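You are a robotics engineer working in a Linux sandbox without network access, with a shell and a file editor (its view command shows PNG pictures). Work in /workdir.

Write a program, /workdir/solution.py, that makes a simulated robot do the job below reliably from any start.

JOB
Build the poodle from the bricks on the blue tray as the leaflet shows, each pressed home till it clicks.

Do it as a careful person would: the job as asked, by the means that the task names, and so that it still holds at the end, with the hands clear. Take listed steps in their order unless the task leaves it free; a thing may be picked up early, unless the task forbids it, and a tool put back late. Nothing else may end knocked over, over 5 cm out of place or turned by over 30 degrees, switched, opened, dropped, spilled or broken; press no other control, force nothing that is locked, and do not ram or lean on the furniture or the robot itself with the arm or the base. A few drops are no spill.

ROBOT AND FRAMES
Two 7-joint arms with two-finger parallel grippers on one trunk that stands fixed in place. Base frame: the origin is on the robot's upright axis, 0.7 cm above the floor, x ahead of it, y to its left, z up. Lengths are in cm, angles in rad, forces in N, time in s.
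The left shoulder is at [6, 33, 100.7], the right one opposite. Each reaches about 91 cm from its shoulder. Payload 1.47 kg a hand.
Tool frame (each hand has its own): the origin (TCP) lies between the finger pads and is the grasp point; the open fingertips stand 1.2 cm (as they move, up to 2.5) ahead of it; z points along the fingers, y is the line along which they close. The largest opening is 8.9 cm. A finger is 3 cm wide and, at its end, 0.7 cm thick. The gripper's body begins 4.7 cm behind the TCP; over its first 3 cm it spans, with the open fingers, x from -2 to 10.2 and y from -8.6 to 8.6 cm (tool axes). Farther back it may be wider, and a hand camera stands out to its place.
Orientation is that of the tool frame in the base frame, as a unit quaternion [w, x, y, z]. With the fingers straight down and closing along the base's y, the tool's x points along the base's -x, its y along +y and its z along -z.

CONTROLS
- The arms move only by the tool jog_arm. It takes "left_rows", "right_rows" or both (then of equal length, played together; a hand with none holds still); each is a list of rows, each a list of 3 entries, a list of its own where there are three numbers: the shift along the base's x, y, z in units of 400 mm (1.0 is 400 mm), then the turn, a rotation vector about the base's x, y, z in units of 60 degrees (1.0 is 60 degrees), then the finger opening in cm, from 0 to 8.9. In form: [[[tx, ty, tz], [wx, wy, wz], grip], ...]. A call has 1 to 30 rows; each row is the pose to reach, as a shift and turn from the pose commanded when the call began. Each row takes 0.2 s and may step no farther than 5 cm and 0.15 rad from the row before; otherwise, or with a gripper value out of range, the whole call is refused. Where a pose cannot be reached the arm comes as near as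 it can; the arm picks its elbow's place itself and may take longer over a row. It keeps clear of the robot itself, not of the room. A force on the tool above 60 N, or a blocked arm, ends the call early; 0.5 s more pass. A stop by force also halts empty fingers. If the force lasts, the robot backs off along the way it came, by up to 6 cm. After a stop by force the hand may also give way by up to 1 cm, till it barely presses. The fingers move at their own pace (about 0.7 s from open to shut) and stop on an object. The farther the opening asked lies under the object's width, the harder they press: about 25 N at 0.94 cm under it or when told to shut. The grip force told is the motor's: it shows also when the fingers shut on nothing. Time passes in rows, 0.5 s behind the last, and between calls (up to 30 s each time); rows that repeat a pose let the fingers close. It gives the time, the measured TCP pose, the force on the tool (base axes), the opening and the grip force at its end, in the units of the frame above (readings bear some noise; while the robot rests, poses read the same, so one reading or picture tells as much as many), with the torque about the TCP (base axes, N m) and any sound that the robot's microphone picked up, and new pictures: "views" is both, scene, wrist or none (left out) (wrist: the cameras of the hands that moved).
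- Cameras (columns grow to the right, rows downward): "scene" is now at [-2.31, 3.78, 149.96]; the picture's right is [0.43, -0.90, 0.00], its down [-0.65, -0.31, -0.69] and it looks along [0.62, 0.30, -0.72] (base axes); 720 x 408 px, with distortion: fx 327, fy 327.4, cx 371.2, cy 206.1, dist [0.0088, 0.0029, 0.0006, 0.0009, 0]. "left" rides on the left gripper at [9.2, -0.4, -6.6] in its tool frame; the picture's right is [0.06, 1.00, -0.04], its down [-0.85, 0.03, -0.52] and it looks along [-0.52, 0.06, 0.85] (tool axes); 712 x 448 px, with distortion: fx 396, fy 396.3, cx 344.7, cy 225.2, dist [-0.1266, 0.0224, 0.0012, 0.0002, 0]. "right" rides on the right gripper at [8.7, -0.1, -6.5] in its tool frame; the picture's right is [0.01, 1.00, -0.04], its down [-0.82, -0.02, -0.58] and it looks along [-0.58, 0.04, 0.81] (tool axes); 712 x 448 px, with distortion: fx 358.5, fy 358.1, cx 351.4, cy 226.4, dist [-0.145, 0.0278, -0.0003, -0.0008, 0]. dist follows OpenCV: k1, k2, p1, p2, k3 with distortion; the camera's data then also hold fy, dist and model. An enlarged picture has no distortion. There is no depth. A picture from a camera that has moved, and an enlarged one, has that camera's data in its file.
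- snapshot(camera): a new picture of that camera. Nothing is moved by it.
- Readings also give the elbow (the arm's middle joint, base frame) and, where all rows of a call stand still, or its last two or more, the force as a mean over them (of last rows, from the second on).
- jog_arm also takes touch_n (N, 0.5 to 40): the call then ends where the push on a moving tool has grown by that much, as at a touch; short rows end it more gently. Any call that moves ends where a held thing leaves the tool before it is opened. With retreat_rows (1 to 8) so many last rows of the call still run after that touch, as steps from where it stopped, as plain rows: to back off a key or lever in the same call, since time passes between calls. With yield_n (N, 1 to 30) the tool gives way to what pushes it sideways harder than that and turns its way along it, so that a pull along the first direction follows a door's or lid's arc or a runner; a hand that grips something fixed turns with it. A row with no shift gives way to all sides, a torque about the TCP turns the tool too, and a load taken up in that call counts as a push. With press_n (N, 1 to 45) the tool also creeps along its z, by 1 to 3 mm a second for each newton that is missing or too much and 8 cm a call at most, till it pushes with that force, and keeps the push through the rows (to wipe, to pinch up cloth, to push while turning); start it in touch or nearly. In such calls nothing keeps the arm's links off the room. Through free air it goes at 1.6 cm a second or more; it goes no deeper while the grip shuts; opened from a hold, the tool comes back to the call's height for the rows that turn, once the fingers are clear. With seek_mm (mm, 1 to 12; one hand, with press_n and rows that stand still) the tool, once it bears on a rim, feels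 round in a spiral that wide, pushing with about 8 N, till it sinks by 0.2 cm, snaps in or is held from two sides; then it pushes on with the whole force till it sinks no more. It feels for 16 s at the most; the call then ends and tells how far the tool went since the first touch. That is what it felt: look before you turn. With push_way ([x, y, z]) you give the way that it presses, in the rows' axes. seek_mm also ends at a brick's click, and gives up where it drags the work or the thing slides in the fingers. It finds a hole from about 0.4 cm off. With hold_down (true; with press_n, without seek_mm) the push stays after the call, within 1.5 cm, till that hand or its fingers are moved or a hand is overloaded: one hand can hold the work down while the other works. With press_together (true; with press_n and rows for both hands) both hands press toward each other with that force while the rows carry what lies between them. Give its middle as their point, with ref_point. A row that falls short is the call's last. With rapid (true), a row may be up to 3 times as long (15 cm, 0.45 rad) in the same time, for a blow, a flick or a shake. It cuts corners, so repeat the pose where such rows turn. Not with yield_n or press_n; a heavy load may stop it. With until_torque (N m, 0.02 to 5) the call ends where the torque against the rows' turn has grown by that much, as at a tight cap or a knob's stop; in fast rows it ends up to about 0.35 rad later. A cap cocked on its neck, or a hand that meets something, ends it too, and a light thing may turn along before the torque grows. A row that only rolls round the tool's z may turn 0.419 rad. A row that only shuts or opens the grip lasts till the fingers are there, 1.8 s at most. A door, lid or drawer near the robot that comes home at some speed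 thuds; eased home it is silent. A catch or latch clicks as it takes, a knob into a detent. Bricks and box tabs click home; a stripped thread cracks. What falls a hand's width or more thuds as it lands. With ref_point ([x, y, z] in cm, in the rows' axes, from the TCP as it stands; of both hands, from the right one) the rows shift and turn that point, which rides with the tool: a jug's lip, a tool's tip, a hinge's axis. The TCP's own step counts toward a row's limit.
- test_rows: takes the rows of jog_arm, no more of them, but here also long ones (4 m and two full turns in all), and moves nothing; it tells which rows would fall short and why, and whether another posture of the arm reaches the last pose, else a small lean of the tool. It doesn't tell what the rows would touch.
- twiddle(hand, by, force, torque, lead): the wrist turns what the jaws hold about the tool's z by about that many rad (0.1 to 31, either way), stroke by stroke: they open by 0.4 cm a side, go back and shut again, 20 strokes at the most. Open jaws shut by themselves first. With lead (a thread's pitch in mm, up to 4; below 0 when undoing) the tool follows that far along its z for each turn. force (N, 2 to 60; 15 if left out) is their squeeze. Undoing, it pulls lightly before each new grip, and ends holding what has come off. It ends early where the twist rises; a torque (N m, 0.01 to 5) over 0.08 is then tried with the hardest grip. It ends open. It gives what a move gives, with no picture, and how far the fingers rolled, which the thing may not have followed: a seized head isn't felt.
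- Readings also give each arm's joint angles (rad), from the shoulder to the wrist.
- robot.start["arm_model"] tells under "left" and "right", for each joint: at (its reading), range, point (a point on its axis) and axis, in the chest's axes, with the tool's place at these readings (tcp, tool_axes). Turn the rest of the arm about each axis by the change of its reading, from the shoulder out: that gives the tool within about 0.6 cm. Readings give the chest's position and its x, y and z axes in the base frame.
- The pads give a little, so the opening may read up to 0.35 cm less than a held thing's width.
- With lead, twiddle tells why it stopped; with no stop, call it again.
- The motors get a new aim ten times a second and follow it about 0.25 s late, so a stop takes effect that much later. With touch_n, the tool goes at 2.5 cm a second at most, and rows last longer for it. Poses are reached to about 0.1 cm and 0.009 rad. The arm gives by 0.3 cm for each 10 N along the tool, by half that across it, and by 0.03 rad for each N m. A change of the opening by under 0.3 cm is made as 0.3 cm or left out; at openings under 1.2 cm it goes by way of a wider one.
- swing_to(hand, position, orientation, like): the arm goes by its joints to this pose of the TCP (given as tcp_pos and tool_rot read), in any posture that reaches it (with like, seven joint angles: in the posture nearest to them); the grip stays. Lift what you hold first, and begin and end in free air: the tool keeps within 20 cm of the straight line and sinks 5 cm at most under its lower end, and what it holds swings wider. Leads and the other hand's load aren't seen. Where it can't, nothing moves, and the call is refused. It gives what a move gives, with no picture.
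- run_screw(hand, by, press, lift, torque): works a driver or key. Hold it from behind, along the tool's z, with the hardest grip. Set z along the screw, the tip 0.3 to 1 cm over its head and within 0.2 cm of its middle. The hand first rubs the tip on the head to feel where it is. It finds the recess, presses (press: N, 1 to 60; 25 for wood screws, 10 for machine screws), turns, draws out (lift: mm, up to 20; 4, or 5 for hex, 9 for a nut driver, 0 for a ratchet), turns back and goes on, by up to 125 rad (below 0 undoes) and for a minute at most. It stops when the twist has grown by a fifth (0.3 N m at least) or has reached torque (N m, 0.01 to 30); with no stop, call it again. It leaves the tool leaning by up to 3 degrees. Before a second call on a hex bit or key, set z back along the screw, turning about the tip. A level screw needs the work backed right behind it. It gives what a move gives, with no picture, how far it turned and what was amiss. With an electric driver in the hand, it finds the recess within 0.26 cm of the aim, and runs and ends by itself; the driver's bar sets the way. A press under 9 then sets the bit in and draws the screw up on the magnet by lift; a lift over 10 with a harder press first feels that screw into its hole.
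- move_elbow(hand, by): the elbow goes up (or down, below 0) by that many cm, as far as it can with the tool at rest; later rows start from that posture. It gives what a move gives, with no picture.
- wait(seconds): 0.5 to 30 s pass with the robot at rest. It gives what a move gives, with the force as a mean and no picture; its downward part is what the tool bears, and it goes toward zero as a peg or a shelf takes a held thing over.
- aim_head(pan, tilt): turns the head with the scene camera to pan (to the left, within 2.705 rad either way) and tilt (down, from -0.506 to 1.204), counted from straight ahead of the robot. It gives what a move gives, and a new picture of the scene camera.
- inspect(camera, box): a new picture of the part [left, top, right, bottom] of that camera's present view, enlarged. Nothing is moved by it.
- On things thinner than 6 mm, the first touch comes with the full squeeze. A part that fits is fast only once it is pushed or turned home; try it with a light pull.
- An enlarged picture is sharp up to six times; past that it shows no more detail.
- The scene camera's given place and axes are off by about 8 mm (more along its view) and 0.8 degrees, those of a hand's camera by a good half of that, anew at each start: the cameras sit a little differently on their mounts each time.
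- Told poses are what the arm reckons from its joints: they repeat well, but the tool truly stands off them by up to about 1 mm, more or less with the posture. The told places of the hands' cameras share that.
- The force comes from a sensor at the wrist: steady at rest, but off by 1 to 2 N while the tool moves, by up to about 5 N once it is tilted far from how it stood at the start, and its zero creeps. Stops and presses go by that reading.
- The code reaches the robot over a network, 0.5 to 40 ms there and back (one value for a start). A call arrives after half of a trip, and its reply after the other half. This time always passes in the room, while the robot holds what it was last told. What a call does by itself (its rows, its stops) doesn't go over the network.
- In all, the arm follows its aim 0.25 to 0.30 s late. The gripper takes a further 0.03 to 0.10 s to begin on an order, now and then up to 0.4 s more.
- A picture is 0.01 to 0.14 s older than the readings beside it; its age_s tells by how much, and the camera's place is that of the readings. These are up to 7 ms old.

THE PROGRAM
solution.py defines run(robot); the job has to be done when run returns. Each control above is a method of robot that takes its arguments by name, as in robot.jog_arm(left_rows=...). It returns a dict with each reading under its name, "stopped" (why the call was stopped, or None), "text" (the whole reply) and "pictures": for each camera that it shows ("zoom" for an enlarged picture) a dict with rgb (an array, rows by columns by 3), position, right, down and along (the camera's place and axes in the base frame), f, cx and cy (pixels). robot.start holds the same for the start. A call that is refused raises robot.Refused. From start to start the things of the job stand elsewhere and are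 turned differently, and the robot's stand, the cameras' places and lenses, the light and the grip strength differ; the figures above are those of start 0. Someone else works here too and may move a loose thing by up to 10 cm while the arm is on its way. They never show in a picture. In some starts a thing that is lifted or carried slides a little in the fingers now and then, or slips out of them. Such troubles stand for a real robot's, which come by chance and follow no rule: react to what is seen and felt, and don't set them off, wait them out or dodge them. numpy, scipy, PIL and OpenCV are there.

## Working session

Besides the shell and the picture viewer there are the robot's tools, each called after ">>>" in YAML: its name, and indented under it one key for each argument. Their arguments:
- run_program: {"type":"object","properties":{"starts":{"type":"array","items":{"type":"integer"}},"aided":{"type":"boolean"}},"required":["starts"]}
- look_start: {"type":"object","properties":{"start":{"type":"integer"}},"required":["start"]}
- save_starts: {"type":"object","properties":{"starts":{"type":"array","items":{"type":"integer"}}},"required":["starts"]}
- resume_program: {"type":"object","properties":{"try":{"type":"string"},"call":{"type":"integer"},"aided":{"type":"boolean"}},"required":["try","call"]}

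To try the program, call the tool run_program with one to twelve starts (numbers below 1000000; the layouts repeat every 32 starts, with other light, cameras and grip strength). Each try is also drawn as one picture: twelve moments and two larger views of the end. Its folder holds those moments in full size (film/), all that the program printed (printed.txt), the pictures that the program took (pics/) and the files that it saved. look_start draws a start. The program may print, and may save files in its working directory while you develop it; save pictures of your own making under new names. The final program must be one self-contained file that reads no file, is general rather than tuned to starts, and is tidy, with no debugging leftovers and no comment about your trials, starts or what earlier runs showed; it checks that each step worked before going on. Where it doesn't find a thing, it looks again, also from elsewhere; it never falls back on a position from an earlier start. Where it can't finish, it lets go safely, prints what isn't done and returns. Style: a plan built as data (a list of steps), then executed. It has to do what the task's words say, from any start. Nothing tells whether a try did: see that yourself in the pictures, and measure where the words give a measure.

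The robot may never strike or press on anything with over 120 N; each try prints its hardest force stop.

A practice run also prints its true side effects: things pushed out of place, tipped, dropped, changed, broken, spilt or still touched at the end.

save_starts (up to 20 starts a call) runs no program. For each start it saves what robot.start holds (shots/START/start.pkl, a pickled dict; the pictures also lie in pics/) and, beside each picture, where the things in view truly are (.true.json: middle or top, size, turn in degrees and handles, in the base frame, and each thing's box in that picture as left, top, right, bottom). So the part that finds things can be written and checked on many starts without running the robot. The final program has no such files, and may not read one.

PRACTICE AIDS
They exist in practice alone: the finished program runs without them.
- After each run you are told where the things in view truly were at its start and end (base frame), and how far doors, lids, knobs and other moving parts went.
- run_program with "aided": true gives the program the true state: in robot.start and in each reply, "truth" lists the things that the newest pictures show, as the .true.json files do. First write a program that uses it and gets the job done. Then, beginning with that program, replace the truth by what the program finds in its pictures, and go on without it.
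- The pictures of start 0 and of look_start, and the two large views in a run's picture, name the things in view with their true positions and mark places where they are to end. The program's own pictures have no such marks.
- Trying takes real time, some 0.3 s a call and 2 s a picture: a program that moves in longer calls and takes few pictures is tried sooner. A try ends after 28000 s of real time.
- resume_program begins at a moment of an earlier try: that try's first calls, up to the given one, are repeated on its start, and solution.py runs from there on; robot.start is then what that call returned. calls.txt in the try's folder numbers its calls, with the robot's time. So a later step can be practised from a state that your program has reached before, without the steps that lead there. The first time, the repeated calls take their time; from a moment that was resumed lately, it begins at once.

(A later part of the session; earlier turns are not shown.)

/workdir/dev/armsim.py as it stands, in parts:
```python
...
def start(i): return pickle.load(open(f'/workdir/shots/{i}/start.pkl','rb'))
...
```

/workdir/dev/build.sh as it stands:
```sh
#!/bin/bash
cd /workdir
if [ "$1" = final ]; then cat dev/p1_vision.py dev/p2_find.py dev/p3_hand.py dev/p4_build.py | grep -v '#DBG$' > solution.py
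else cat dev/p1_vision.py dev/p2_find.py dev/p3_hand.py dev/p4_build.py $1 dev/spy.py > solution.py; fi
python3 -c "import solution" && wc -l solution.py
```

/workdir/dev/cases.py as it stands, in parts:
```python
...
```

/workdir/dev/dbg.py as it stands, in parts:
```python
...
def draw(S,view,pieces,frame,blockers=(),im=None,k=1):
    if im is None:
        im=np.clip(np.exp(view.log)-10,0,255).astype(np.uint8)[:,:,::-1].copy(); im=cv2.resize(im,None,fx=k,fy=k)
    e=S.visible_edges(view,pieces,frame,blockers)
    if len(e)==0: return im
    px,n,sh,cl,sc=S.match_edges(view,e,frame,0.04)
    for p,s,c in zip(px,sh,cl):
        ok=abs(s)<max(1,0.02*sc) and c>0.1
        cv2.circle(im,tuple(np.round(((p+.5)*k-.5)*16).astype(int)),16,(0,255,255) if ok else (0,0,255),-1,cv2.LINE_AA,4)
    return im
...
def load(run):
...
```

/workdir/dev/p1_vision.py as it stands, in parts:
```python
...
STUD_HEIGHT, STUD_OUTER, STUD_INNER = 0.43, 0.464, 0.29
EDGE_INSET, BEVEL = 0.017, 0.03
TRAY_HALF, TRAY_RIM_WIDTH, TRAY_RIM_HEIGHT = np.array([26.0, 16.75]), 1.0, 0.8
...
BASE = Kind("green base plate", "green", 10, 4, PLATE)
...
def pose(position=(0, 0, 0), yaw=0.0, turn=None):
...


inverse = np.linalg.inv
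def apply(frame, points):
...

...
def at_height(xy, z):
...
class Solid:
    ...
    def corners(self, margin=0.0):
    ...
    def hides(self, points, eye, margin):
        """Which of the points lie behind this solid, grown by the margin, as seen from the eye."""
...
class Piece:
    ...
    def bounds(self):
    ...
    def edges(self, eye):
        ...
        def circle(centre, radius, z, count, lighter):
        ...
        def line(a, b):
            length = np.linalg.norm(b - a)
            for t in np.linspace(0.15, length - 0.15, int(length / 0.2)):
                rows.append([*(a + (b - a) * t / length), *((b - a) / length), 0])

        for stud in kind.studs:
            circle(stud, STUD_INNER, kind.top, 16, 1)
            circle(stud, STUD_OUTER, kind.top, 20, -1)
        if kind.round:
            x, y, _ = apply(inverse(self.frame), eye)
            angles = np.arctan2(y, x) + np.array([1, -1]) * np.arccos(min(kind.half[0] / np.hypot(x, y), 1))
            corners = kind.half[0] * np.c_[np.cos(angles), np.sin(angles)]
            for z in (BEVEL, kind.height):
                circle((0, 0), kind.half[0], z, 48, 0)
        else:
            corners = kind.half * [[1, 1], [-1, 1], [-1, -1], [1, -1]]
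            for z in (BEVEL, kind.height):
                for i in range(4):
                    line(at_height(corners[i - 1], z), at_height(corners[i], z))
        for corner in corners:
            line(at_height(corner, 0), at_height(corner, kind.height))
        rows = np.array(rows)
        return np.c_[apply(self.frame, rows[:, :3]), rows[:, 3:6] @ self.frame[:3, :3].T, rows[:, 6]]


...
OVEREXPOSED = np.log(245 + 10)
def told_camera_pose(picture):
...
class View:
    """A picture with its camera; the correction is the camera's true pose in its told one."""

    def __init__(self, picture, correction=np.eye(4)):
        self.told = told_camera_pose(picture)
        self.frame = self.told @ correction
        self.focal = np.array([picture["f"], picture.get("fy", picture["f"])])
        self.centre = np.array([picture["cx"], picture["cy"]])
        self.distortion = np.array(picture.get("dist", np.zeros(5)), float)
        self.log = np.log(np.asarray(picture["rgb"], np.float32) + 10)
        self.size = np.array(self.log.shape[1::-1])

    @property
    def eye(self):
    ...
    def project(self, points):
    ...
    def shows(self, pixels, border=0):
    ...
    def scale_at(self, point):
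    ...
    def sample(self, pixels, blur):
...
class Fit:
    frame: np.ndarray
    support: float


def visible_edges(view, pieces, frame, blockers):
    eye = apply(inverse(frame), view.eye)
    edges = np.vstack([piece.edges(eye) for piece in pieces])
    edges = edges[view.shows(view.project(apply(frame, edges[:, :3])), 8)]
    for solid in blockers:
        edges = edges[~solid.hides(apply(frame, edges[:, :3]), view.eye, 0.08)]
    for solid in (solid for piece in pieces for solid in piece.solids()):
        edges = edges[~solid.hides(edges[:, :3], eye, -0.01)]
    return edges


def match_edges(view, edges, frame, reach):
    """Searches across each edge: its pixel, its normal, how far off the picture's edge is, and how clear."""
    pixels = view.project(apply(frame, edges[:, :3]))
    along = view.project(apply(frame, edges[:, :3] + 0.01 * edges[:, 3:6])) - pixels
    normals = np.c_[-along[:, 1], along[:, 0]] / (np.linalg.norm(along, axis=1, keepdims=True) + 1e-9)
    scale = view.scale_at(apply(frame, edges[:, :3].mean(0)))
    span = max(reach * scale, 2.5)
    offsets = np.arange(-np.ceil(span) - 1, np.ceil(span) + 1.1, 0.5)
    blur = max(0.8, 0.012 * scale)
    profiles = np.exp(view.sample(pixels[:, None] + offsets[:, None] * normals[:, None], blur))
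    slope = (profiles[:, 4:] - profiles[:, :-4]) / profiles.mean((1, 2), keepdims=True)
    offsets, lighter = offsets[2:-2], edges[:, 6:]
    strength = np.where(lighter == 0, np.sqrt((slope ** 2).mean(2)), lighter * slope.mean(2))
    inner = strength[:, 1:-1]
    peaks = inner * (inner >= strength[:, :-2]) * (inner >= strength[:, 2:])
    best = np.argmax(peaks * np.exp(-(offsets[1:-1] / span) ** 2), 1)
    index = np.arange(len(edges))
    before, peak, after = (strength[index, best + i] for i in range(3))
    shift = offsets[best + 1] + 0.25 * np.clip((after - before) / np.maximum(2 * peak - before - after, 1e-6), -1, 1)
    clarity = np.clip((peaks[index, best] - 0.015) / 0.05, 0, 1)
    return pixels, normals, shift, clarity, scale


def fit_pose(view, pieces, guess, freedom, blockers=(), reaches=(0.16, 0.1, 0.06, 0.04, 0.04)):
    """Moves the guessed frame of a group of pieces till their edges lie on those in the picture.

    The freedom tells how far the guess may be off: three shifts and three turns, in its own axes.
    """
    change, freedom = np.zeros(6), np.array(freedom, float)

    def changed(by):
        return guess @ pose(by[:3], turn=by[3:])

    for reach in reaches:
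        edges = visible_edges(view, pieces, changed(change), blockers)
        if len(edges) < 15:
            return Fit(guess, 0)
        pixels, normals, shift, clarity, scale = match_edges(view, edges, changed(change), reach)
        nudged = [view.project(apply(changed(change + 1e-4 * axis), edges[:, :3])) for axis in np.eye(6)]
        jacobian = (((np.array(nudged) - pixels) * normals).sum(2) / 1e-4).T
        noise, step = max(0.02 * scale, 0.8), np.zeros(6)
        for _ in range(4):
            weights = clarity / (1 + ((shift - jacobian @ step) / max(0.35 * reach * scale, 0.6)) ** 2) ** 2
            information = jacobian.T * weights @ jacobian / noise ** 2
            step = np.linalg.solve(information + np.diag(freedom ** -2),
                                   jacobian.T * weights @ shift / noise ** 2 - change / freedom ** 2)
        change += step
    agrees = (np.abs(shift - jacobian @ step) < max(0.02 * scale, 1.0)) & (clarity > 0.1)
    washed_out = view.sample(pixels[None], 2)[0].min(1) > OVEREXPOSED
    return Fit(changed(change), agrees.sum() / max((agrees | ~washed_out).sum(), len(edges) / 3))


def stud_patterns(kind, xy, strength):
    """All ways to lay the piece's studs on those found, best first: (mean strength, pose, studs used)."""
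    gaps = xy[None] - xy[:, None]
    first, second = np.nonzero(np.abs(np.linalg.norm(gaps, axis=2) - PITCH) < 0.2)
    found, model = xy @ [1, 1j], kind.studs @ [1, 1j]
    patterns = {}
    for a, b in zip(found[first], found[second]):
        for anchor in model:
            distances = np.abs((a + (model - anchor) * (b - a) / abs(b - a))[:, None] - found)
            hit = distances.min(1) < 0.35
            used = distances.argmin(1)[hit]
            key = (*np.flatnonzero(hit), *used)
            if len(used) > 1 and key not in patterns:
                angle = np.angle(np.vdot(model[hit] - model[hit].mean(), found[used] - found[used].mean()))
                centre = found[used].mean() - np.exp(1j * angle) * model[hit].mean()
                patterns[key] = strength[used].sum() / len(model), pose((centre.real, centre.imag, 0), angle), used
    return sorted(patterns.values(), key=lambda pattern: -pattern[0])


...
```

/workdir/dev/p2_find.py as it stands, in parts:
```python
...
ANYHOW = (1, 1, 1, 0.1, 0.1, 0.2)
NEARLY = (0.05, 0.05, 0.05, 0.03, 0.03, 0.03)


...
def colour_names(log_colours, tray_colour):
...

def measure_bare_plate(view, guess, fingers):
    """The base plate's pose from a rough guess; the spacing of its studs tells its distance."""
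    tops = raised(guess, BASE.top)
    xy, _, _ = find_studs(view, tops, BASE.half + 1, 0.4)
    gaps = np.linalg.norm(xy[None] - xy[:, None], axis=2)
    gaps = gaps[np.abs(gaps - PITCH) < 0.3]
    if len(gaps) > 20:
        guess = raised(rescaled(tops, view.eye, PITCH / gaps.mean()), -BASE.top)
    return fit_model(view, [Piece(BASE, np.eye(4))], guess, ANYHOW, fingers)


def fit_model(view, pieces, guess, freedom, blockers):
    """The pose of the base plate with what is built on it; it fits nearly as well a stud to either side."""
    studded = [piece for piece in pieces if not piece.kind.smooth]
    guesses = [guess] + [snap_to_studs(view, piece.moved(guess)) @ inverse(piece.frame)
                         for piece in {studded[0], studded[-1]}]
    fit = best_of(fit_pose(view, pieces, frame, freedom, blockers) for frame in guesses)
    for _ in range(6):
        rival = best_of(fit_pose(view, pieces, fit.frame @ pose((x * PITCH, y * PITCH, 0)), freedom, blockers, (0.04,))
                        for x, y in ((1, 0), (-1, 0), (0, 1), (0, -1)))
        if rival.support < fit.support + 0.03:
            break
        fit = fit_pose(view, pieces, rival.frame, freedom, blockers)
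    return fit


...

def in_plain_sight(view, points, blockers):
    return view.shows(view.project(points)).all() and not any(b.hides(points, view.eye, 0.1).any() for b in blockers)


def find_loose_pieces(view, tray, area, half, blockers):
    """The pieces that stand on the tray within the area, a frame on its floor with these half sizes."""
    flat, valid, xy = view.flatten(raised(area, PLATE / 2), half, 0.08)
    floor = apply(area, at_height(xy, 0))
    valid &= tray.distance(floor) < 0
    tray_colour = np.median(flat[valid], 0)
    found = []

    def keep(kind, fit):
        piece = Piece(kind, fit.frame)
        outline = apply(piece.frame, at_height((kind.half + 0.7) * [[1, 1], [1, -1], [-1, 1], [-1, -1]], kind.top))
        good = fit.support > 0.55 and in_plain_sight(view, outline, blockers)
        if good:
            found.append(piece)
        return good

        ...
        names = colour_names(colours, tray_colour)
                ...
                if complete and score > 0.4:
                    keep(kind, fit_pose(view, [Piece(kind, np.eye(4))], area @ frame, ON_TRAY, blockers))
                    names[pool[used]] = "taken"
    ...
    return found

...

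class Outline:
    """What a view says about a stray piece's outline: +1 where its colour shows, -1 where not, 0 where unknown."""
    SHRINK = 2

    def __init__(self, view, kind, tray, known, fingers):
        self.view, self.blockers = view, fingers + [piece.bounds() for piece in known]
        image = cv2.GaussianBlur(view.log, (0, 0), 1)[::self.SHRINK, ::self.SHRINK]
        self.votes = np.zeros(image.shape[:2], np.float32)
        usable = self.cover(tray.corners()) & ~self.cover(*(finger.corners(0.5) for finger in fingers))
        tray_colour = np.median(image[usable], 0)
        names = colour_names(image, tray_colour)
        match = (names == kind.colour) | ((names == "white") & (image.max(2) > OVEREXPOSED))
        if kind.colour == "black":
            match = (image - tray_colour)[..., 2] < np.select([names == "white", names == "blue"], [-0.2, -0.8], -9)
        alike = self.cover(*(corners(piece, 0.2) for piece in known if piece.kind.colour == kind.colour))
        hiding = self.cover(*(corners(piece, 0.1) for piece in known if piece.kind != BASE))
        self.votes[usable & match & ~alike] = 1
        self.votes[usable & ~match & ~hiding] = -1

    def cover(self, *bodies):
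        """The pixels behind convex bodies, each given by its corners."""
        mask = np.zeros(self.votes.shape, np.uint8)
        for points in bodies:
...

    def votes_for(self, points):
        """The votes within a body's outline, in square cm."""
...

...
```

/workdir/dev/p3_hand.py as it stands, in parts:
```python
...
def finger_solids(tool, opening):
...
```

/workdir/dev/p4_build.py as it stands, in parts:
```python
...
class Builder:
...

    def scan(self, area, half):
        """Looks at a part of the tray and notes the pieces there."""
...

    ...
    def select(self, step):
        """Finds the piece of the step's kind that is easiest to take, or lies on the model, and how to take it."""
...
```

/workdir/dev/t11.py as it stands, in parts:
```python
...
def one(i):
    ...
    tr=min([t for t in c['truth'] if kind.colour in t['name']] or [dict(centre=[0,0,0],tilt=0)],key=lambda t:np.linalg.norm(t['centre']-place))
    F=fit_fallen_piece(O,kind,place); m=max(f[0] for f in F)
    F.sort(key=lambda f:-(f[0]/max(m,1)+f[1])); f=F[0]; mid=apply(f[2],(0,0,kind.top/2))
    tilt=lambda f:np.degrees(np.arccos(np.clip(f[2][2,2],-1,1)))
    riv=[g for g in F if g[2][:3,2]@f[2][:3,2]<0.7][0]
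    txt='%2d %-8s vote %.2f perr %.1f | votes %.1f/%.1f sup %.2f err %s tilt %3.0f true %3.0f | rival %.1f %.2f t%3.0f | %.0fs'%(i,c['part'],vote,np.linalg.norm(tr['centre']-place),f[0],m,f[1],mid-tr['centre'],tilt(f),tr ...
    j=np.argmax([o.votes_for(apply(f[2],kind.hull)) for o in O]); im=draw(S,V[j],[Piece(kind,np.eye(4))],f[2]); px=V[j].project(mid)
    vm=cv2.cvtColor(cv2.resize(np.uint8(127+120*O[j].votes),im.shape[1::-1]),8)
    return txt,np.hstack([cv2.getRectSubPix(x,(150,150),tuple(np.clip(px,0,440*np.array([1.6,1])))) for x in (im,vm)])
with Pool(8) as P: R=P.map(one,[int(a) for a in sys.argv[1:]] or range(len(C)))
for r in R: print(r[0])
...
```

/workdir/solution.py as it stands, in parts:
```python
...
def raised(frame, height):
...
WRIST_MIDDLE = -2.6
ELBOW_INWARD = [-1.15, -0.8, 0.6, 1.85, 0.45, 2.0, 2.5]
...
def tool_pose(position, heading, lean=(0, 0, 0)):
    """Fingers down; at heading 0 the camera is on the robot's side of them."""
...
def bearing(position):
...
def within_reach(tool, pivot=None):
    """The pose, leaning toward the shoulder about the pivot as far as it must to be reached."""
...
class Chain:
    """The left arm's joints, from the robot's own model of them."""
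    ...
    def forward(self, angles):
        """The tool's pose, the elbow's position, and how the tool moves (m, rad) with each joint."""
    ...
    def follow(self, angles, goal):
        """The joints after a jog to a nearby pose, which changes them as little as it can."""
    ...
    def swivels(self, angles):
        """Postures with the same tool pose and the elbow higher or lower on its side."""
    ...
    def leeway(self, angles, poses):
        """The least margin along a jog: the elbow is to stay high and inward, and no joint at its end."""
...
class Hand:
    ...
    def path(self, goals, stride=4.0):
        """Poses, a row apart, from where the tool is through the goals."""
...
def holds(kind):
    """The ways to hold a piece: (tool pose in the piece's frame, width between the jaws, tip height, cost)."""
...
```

View /workdir/dev/b.png

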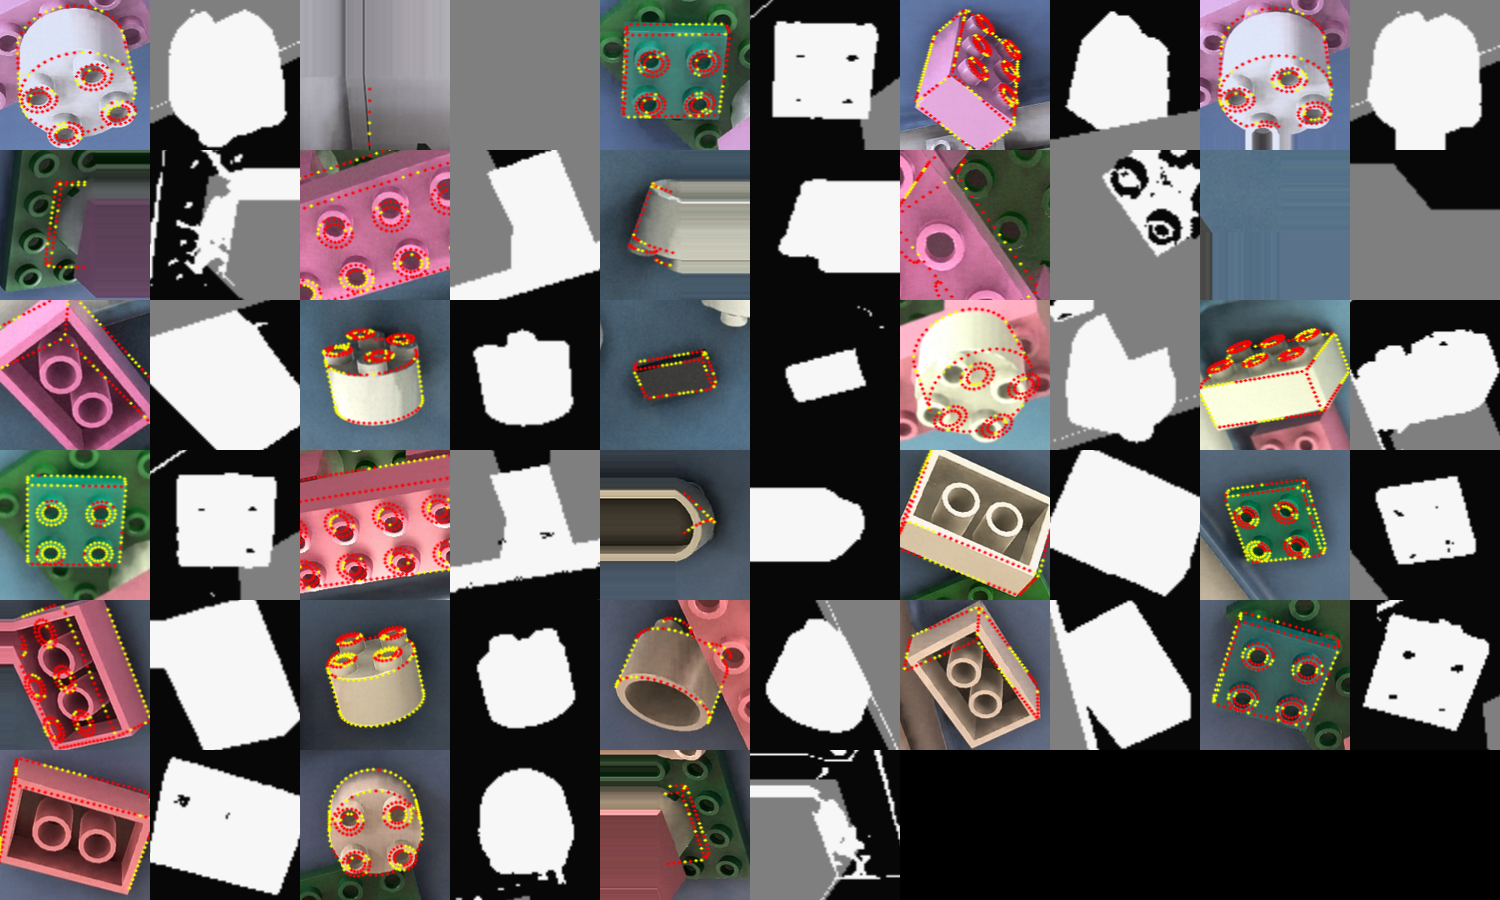

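```bash
cd /workdir && cat > dev/ed.py <<'E'
class F:
    def __init__(s,p): s.p='/workdir/dev/'+p; s.s=open(s.p).read()
    def rep(s,a,b,n=None):
        assert a in s.s,a
        assert n is None or s.s.count(a)==n,(a,s.s.count(a))
        s.s=s.s.replace(a,b); return s
    def between(s,a,b,new):
        i=s.s.index(a); j=s.s.index(b,i) if b else len(s.s); s.s=s.s[:i]+new+s.s[j:]; return s
    def save(s): open(s.p,'w').write(s.s)
E
mkdir -p dev/bak014 && cp dev/p[1-4]_*.py dev/bak014/ && cd dev && python3 - <<'E'
from ed import F
f=F('p1_vision.py')
f.rep("EDGE_INSET, BEVEL = 0.017, 0.03","EDGE_INSET, BEVEL, WALL = 0.017, 0.03, 0.3")
f.between('''        if kind.round:
            x, y, _ = apply''','''        rows = np.array(rows)''','''        square = np.array([[1, 1], [-1, 1], [-1, -1], [1, -1]])
        for half, z in ((kind.half, BEVEL), (kind.half, kind.height), (kind.half - WALL, 0)):
            if kind.round:
                circle((0, 0), half[0], z, 48, 0)
            for i in range(0 if kind.round else 4):
                line(at_height(half * square[i - 1], z), at_height(half * square[i], z))
        if kind.round:
            x, y, _ = apply(inverse(self.frame), eye)
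            angles = np.arctan2(y, x) + np.array([1, -1]) * np.arccos(min(kind.half[0] / np.hypot(x, y), 1))
            square = np.c_[np.cos(angles), np.sin(angles)]
        for corner in kind.half * square:
            line(at_height(corner, 0), at_height(corner, kind.height))
''')
f.rep('''    """A picture with its camera; the correction is the camera's true pose in its told one."""

    def __init__(self, picture, correction=np.eye(4)):
''','''    """A picture, its camera and the solids in its way; the correction is the camera's true pose in its told one."""

    def __init__(self, picture, correction, blockers=()):
        self.blockers = list(blockers)
''')
f.rep('''    support: float


def visible_edges(view, pieces, frame, blockers):''','''    support: float
    edges: int = 0


def visible_edges(view, pieces, frame):''').rep("    for solid in blockers:\n","    for solid in view.blockers:\n")
f.between('def match_edges','    pixels = view.project(apply(frame, edges','''def match_edges(view, edges, frame, reach):
    """Searches across each edge: its pixel, its normal, how far off the picture's edge is, and how clear."""
''')
f.between('def fit_pose','def stud_patterns','''def fit_pose(views, pieces, guess, freedom, reaches=(0.16, 0.1, 0.06, 0.04, 0.04)):
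    """Moves the guessed frame of a group of pieces till their edges lie on those in the pictures.

    The freedom tells how far the guess may be off: three shifts and three turns, in its own axes.
    """
    change, freedom = np.zeros(6), np.array(freedom, float)

    def changed(by):
        return guess @ pose(by[:3], turn=by[3:])

    def equations(view, reach):
        edges = visible_edges(view, pieces, changed(change))
        if len(edges) < 15:
            return np.zeros((0, 10))
        pixels, normals, shift, clarity, scale = match_edges(view, edges, changed(change), reach)
        nudged = [view.project(apply(changed(change + 1e-4 * axis), edges[:, :3])) for axis in np.eye(6)]
        jacobian = (((np.array(nudged) - pixels) * normals).sum(2) / 1e-4).T
        return np.c_[jacobian, shift, clarity, np.full(len(edges), scale), view.sample(pixels[None], 2)[0].min(1)]

    for reach in reaches:
        rows = np.vstack([equations(view, reach) for view in views])
        if not len(rows):
            return Fit(guess, 0)
        jacobian, (shift, clarity, scale, light), step = rows[:, :6], rows[:, 6:].T, np.zeros(6)
        for _ in range(4):
            misfit = (shift - jacobian @ step) / np.maximum(0.35 * reach * scale, 0.6)
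            weights = clarity / (1 + misfit ** 2) ** 2 / np.maximum(0.02 * scale, 0.8) ** 2
            step = np.linalg.solve(jacobian.T * weights @ jacobian + np.diag(freedom ** -2),
                                   jacobian.T * weights @ shift - change / freedom ** 2)
        change += step
    agrees = (np.abs(shift - jacobian @ step) < np.maximum(0.02 * scale, 1.0)) & (clarity > 0.1)
    judged = max((agrees | (light < OVEREXPOSED)).sum(), len(rows) // 3)
    return Fit(changed(change), agrees.sum() / judged, judged)


''').save()

f=F('p2_find.py')
f.rep("def measure_bare_plate(view, guess, fingers):","def measure_bare_plate(view, guess):").rep("guess, ANYHOW, fingers)","guess, ANYHOW)")
f.rep("def fit_model(view, pieces, guess, freedom, blockers):","def fit_model(view, pieces, guess, freedom):")
f.rep("fit_pose(view,","fit_pose([view],").rep("freedom, blockers, (","freedom, (").rep("freedom, blockers)","freedom)").rep("ON_TRAY, blockers)","ON_TRAY)")
f.rep('''def in_plain_sight(view, points, blockers):
    return view.shows(view.project(points)).all() and not any(b.hides(points, view.eye, 0.1).any() for b in blockers)''','''def in_plain_sight(view, points):
    hidden = any(solid.hides(points, view.eye, 0.1).any() for solid in view.blockers)
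    return view.shows(view.project(points)).all() and not hidden''')
f.rep("area, half, blockers):","area, half):").rep("outline, blockers)","outline)")
f.between("class Outline","    def cover",'''class Outline:
    """What a view says about a stray piece's outline: +1 where its colour shows, -1 where not, 0 where unknown."""
    SHRINK = 2

    def __init__(self, view, kind, tray, known):
        self.view = view
        image = cv2.GaussianBlur(view.log, (0, 0), 1)[::self.SHRINK, ::self.SHRINK]
        self.votes = np.zeros(image.shape[:2], np.float32)
        usable = self.cover(tray.corners()) & ~self.cover(*(finger.corners(0.5) for finger in view.blockers))
        tray_colour = np.median(image[usable] if usable.any() else image[0], 0)
        names = colour_names(image, tray_colour)
        match = (names == kind.colour) | ((names == "white") & (image.max(2) > OVEREXPOSED))
        if kind.colour == "black":
            match = (image - tray_colour)[..., 2] < np.select([names == "white", names == "blue"], [-0.2, -0.8], -9)
        alike = self.cover(*(corners(piece, 0.2) for piece in known
                             if piece.kind.colour == kind.colour.replace("black", "white")))
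        hiding = self.cover(*(corners(piece, 0.1) for piece in known if piece.kind != BASE))
        self.votes[usable & match & ~alike] = 1
        self.votes[usable & ~match & ~hiding] = -1
        view.blockers += [piece.bounds() for piece in known if piece.kind != BASE]

''')
f.between("    def votes_for",None,'''    def votes_near(self, points, radius):
        blur = radius * self.view.scale_at(points.mean((0, 1))) / self.SHRINK
        pixels = np.float32(self.view.project(points) / self.SHRINK)
        return cv2.remap(cv2.GaussianBlur(self.votes, (0, 0), min(blur, 12)), pixels, None, cv2.INTER_LINEAR)


def likeliest_place(outlines, kind, tray):
    """The point over the tray on which the views agree best, and the sum of their votes for it."""
    xy = np.stack(np.meshgrid(*(np.arange(-h, h, 0.4) for h in tray.half)), -1)
    points = np.vstack([apply(tray.frame, at_height(xy, z)) for z in np.arange(0.4, 15, 0.6)])
    votes = sum(outline.votes_near(points, kind.half[1] / 2) for outline in outlines)
    return points.reshape(-1, 3)[votes.argmax()], votes.max()


def fit_fallen_piece(outlines, kind, place):
    """The pose of a piece that lies near the place on any of its faces: first by outline, then by edges."""
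    middle, hull = pose((0, 0, -kind.top / 2)), kind.hull
    views, alone = [outline.view for outline in outlines], [Piece(kind, np.eye(4))]

    def votes(frame):
        return sum(outline.votes[outline.cover(apply(frame @ middle, hull))].sum() for outline in outlines)

    def climb(frame, steps, axes):
        best = votes(frame)
        for step, axis, way in product(steps, np.eye(6)[:axes], (-1, 1)):
            moved = frame @ pose(way * step * axis[:3], turn=0.5 * way * step * axis[3:])
            best, frame = max((best, frame), (votes(moved), moved), key=lambda option: option[0])
        return frame

    frames = []
    for face in ((0, 0, 0), (np.pi, 0, 0), (np.pi / 2, 0, 0), (0, np.pi / 2, 0)):
        yaws = np.arange(0, 2 * np.pi if np.pi / 2 in face else kind.symmetry, np.pi / 8)
        rough = sorted((climb(pose(place, yaw) @ pose(turn=face), (0.8, 0.8, 0.4, 0.2), 3) for yaw in yaws), key=votes)
        frames += rough[-2:] + [climb(frame, (0.4, 0.3, 0.3, 0.2, 0.2, 0.1, 0.1, 0.05), 6) for frame in rough[-4:]]
    most = max(map(votes, frames))
    fits = [fit_pose(views, alone, frame @ middle, ANYHOW, (0.3, 0.2, 0.16, 0.1, 0.06, 0.04))
            for frame in frames if votes(frame) >= min(0.8 * most, most)]
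    return fits, [votes(fit.frame @ inverse(middle)) / max(most, 1) for fit in fits]
''')
f.rep("NEARLY = (0.05, 0.05, 0.05, 0.03, 0.03, 0.03)\n","").save()

f=F('dbg.py'); f.rep("S.visible_edges(view,pieces,frame,blockers)","S.visible_edges(view,pieces,frame)").save()
f=F('t11.py')
f.between("    V=[View","    tr=min",'''    V=[View(p,c['corr'],finger_solids(told_camera_pose(p)@inverse(c['mount']),8.9)) for p in c['pics']]
    O=[Outline(v,kind,tray,known) for v in V]
    place,vote=likeliest_place(O,kind,tray)
''')
f.between("    F=fit_fallen","    tilt=",'''    F=[(v,f.support,f.frame,(f.support-.45)*f.edges) for f,v in zip(*fit_fallen_piece(O,kind,place))]; m=max(f[0] for f in F)
    F.sort(key=lambda f:-(f[3]-1000*(f[0]<0.85*m))); f=F[0]; mid=apply(f[2],(0,0,kind.top/2))
''')
f.rep("[g for g in F if g[2][:3,2]@f[2][:3,2]<0.7][0]","([g for g in F if g[2][:3,2]@f[2][:3,2]<0.7]+[f])[0]")
f.rep("votes %.1f/%.1f sup %.2f","votes %.2f net %4.0f sup %.2f").rep("f[0],m,f[1]","f[0],f[3],f[1]").rep("rival %.1f %.2f","rival %.2f %4.0f %.2f").rep("riv[0],riv[1]","riv[0],riv[3],riv[1]")
f.rep("o.votes_for(apply(f[2],kind.hull))","o.votes[o.cover(apply(f[2],kind.hull))].sum()").rep("Pool(8)","Pool(2)").rep("or range(len(C))","or [i for i in range(len(C)) if i not in (1,8,9)]").save()
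E
cd ..; dev/build.sh; cd dev;  OMP_NUM_THREADS=1 python3 t11.py
```

```text
1490 solution.py
 0 tail     vote 3.20 perr 0.3 | votes 0.99 net  259 sup 0.77 err [0.05 0.01 0.03] tilt   0 true   0 | rival 0.97    0 0.45 t179 | 5s
 2 collar   vote 2.91 perr 0.2 | votes 0.99 net  319 sup 0.82 err [ 0.05 -0.03  0.04] tilt   0 true   0 | rival 0.99   89 0.65 t179 | 3s
 3 head     vote 3.48 perr 0.5 | votes 0.99 net  281 sup 0.71 err [ 0.02 -0.09  0.04] tilt  90 true  90 | rival 0.96  -94 0.36 t 93 | 2s
 4 topknot  vote 3.05 perr 0.9 | votes 1.00 net  202 sup 0.74 err [ 0.05 -0.01  0.02] tilt   0 true   0 | rival 0.98   -3 0.44 t179 | 5s
 5 nose     vote 2.35 perr 0.5 | votes 0.95 net  108 sup 0.81 err [ 0.02 -0.03  0.09] tilt   1 true   0 | rival 0.96   49 0.57 t177 | 3s
 6 body     vote 2.52 perr 1.7 | votes 1.00 net  927 sup 0.86 err [-0.05  0.03 -0.08] tilt  13 true  13 | rival 1.00  191 0.65 t167 | 5s
 7 tail     vote 1.12 perr 0.8 | votes 0.98 net   22 sup 0.67 err [-0.08 -0.02 -0.13] tilt  91 true  90 | rival 0.92   11 0.55 t 91 | 3s
10 head     vote 3.40 perr 0.5 | votes 1.00 net  367 sup 0.97 err [-0.05 -0.06 -0.14] tilt 167 true 167 | rival 1.00   61 0.49 t 13 | 6s
11 topknot  vote 2.87 perr 0.2 | votes 0.99 net   31 sup 0.49 err [-0.04 -0.03 -0.1 ] tilt  90 true  90 | rival 0.87  -31 0.39 t157 | 5s
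12 nose     vote 2.31 perr 0.3 | votes 0.98 net  118 sup 0.84 err [ 0.01 -0.07 -0.1 ] tilt   1 true   0 | rival 0.97   97 0.69 t179 | 3s
13 tail     vote 3.14 perr 0.7 | votes 0.99 net  125 sup 0.61 err [-0.02  0.05  0.06] tilt   0 true   0 | rival 0.97  -29 0.38 t177 | 5s
14 chest    vote 3.25 perr 1.0 | votes 0.99 net   68 sup 0.55 err [0.05 0.05 0.1 ] tilt  90 true  90 | rival 0.86  -71 0.30 t164 | 6s
15 collar   vote 2.73 perr 0.6 | votes 1.00 net  346 sup 0.89 err [-0.05 -0.05  0.05] tilt   0 true   0 | rival 0.99   94 0.70 t179 | 3s
16 body     vote 2.19 perr 1.7 | votes 0.98 net  783 sup 0.78 err [-0.04  0.17 -0.1 ] tilt   0 true   0 | rival 0.95   60 0.51 t180 | 5s
17 tail     vote 0.78 perr 0.4 | votes 0.93 net   11 sup 0.62 err [-0.52 -0.3  -0.29] tilt  26 true 164 | rival 0.86    5 0.65 t177 | 3s
18 chest    vote 3.20 perr 0.3 | votes 0.99 net  210 sup 0.72 err [ 0.03  0.1  -0.07] tilt 129 true 128 | rival 0.95 -114 0.36 t 60 | 4s
19 collar   vote 2.65 perr 0.4 | votes 1.00 net  453 sup 0.92 err [ 0.01  0.25 -0.02] tilt   0 true   0 | rival 1.00  126 0.69 t179 | 3s
20 head     vote 2.57 perr 1.6 | votes 1.00 net  148 sup 0.76 err [-0.16  0.12 -0.09] tilt 179 true 180 | rival 1.00   37 0.50 t  1 | 5s
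21 topknot  vote 2.84 perr 0.1 | votes 0.98 net   54 sup 0.52 err [-0.02  0.2   0.01] tilt  90 true  90 | rival 0.85  -37 0.38 t176 | 5s
22 tail     vote 2.54 perr 0.6 | votes 0.99 net  164 sup 0.85 err [-0.04  0.06 -0.  ] tilt 151 true 151 | rival 0.89  -46 0.34 t 92 | 5s
23 chest    vote 3.63 perr 0.4 | votes 1.00 net  350 sup 0.91 err [-0.05 -0.01  0.06] tilt 174 true 174 | rival 0.99   53 0.49 t  7 | 5s
24 collar   vote 3.05 perr 0.6 | votes 0.99 net  371 sup 0.85 err [ 0.   -0.02  0.09] tilt   0 true   0 | rival 0.98   83 0.62 t179 | 3s
25 head     vote 3.59 perr 0.6 | votes 0.99 net  232 sup 0.79 err [-0.03 -0.03  0.1 ] tilt 180 true 180 | rival 0.99  -27 0.43 t  0 | 5s
26 topknot  vote 2.70 perr 0.5 | votes 0.99 net  358 sup 0.89 err [-0.03  0.    0.04] tilt   1 true   0 | rival 0.97   69 0.59 t179 | 5s
27 nose     vote 2.59 perr 0.1 | votes 0.99 net  121 sup 0.85 err [-0.05 -0.02 -0.  ] tilt   3 true   0 | rival 0.98   82 0.64 t177 | 3s
```

```bash
cd /workdir
cat > dev/t12.py <<'E'
import sys,pickle; sys.path.insert(0,'/workdir')
from solution import *
np.set_printoptions(precision=1,suppress=True,linewidth=200)
st=pickle.load(open('/workdir/shots/0/start.pkl','rb')); ch=Chain(st); print(ch.limits.T)
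class H(Hand):
    def __init__(s): pass
h=H()
for spot in ((45,40),(45,20),(55,35),(55,15),(62,10),(62,30)):
    row=[]
    for tw in (-2.6,-2.1,-1.3,-0.54,0.3,1.03,1.8,2.6):
        q=np.array(ELBOW_INWARD); h.commanded=ch.forward(q)[0]
        a=within_reach(tool_pose((*spot,103),bearing(spot)+WRIST_MIDDLE+tw))
        for p in h.path([a]): q=ch.follow(q,p)
        h.commanded=a; b=tool_pose((*spot,103),bearing(spot)+WRIST_MIDDLE+tw)@pose(turn=(0,1.0,0))
        P=h.path([b,raised(b,-10)]); l0=ch.leeway(q,P)
        if l0<0: q=max(ch.swivels(q),key=lambda x:ch.leeway(x,P))
        l=ch.leeway(q,P)
        for p in P: q=ch.follow(q,p)
        t,e,_=ch.forward(q)
        row.append('%4.0f j6 %4.1f e%3.0f%s'%(l,q[5],e[2],'!' if np.abs(t-p).max()>.1 else ' '))
    print(spot,'|'.join(row))
E
python3 dev/t12.py
```

```text
[[-3.1 -2.  -3.1 -0.1 -3.1 -1.7 -3.1]
 [ 3.1  2.1  3.1  3.2  3.1  3.1  3.1]]
(45, 40)   -9 j6  1.9 e126 | -10 j6  1.5 e129 |  -1 j6  1.0 e130 |   5 j6  0.4 e122 |   1 j6  0.3 e118 |   1 j6  1.2 e125 |   7 j6  1.8 e117 |   2 j6  2.2 e116 
(45, 20)  -10 j6  1.8 e125 | -10 j6  1.5 e129 |  -0 j6  1.0 e130 |   8 j6  0.5 e120 |   2 j6  0.3 e116 |   2 j6  1.1 e118 |   0 j6  1.8 e115 |   2 j6  2.3 e113 
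(55, 35)  -13 j6  1.9 e121 | -11 j6  1.5 e126 |  -7 j6  0.8 e130 |  -3 j6  0.2 e129 |  -2 j6  0.2 e119 |  -7 j6  1.6 e126 |   1 j6  2.0 e112 | -10 j6  2.5 e107!
(55, 15)  -15 j6  1.9 e118 | -12 j6  1.5 e125 |  -8 j6  0.8 e130 |  -8 j6 -0.6 e129 |  -7 j6  0.9 e129 |   0 j6  1.2 e117 |  -3 j6  2.1 e110 | -11 j6  2.8 e105!
(62, 10)  -18 j6  2.0 e105!| -18 j6  1.4 e119 | -12 j6  0.7 e127 |  -9 j6 -0.5 e127 |  -9 j6  0.9 e127 |   0 j6  1.3 e115 |  -8 j6  2.1 e106!| -29 j6  2.6 e110!
(62, 30)  -16 j6  2.0 e113 | -14 j6  1.5 e123 |  -9 j6  0.8 e129 |  -7 j6 -0.6 e128 |  -8 j6  0.9 e129 |  -8 j6  1.6 e122 |  -6 j6  2.1 e107!| -28 j6  2.8 e105!
```

```bash
cd /workdir && ls dev && wc -l dev/p*.py && cat dev/build.sh dev/ed.py
```

```text
a.png
armsim.py
b.png
bak014
build.sh
cases.py
dbg.py
ed.py
elbow.py
exp1.py
exp2.py
exp3.py
held.pkl
heldset.py
lib0.py
p1_vision.py
p2_find.py
p3_hand.py
p4_build.py
p4_old013.txt
show.py
spy.py
stats.py
stats2.py
stats3.py
sum.sh
survey.py
sv_left.png
sv_right.png
sv_scene.png
t1.py
t10.py
t11.py
t12.py
t2.py
t3.py
t4.py
t5.py
t6.py
t7.py
t8.py
t9.py
tr.sh
  392 dev/p1_vision.py
  213 dev/p2_find.py
  269 dev/p3_hand.py
  587 dev/p4_build.py
 1461 total
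#!/bin/bash
cd /workdir
if [ "$1" = final ]; then cat dev/p1_vision.py dev/p2_find.py dev/p3_hand.py dev/p4_build.py | grep -v '#DBG$' > solution.py
else cat dev/p1_vision.py dev/p2_find.py dev/p3_hand.py dev/p4_build.py $1 dev/spy.py > solution.py; fi
python3 -c "import solution" && wc -l solution.py
class F:
    def __init__(s,p): s.p='/workdir/dev/'+p; s.s=open(s.p).read()
    def rep(s,a,b,n=None):
        assert a in s.s,a
        assert n is None or s.s.count(a)==n,(a,s.s.count(a))
        s.s=s.s.replace(a,b); return s
    def between(s,a,b,new):
        i=s.s.index(a); j=s.s.index(b,i) if b else len(s.s); s.s=s.s[:i]+new+s.s[j:]; return s
    def save(s): open(s.p,'w').write(s.s)
```

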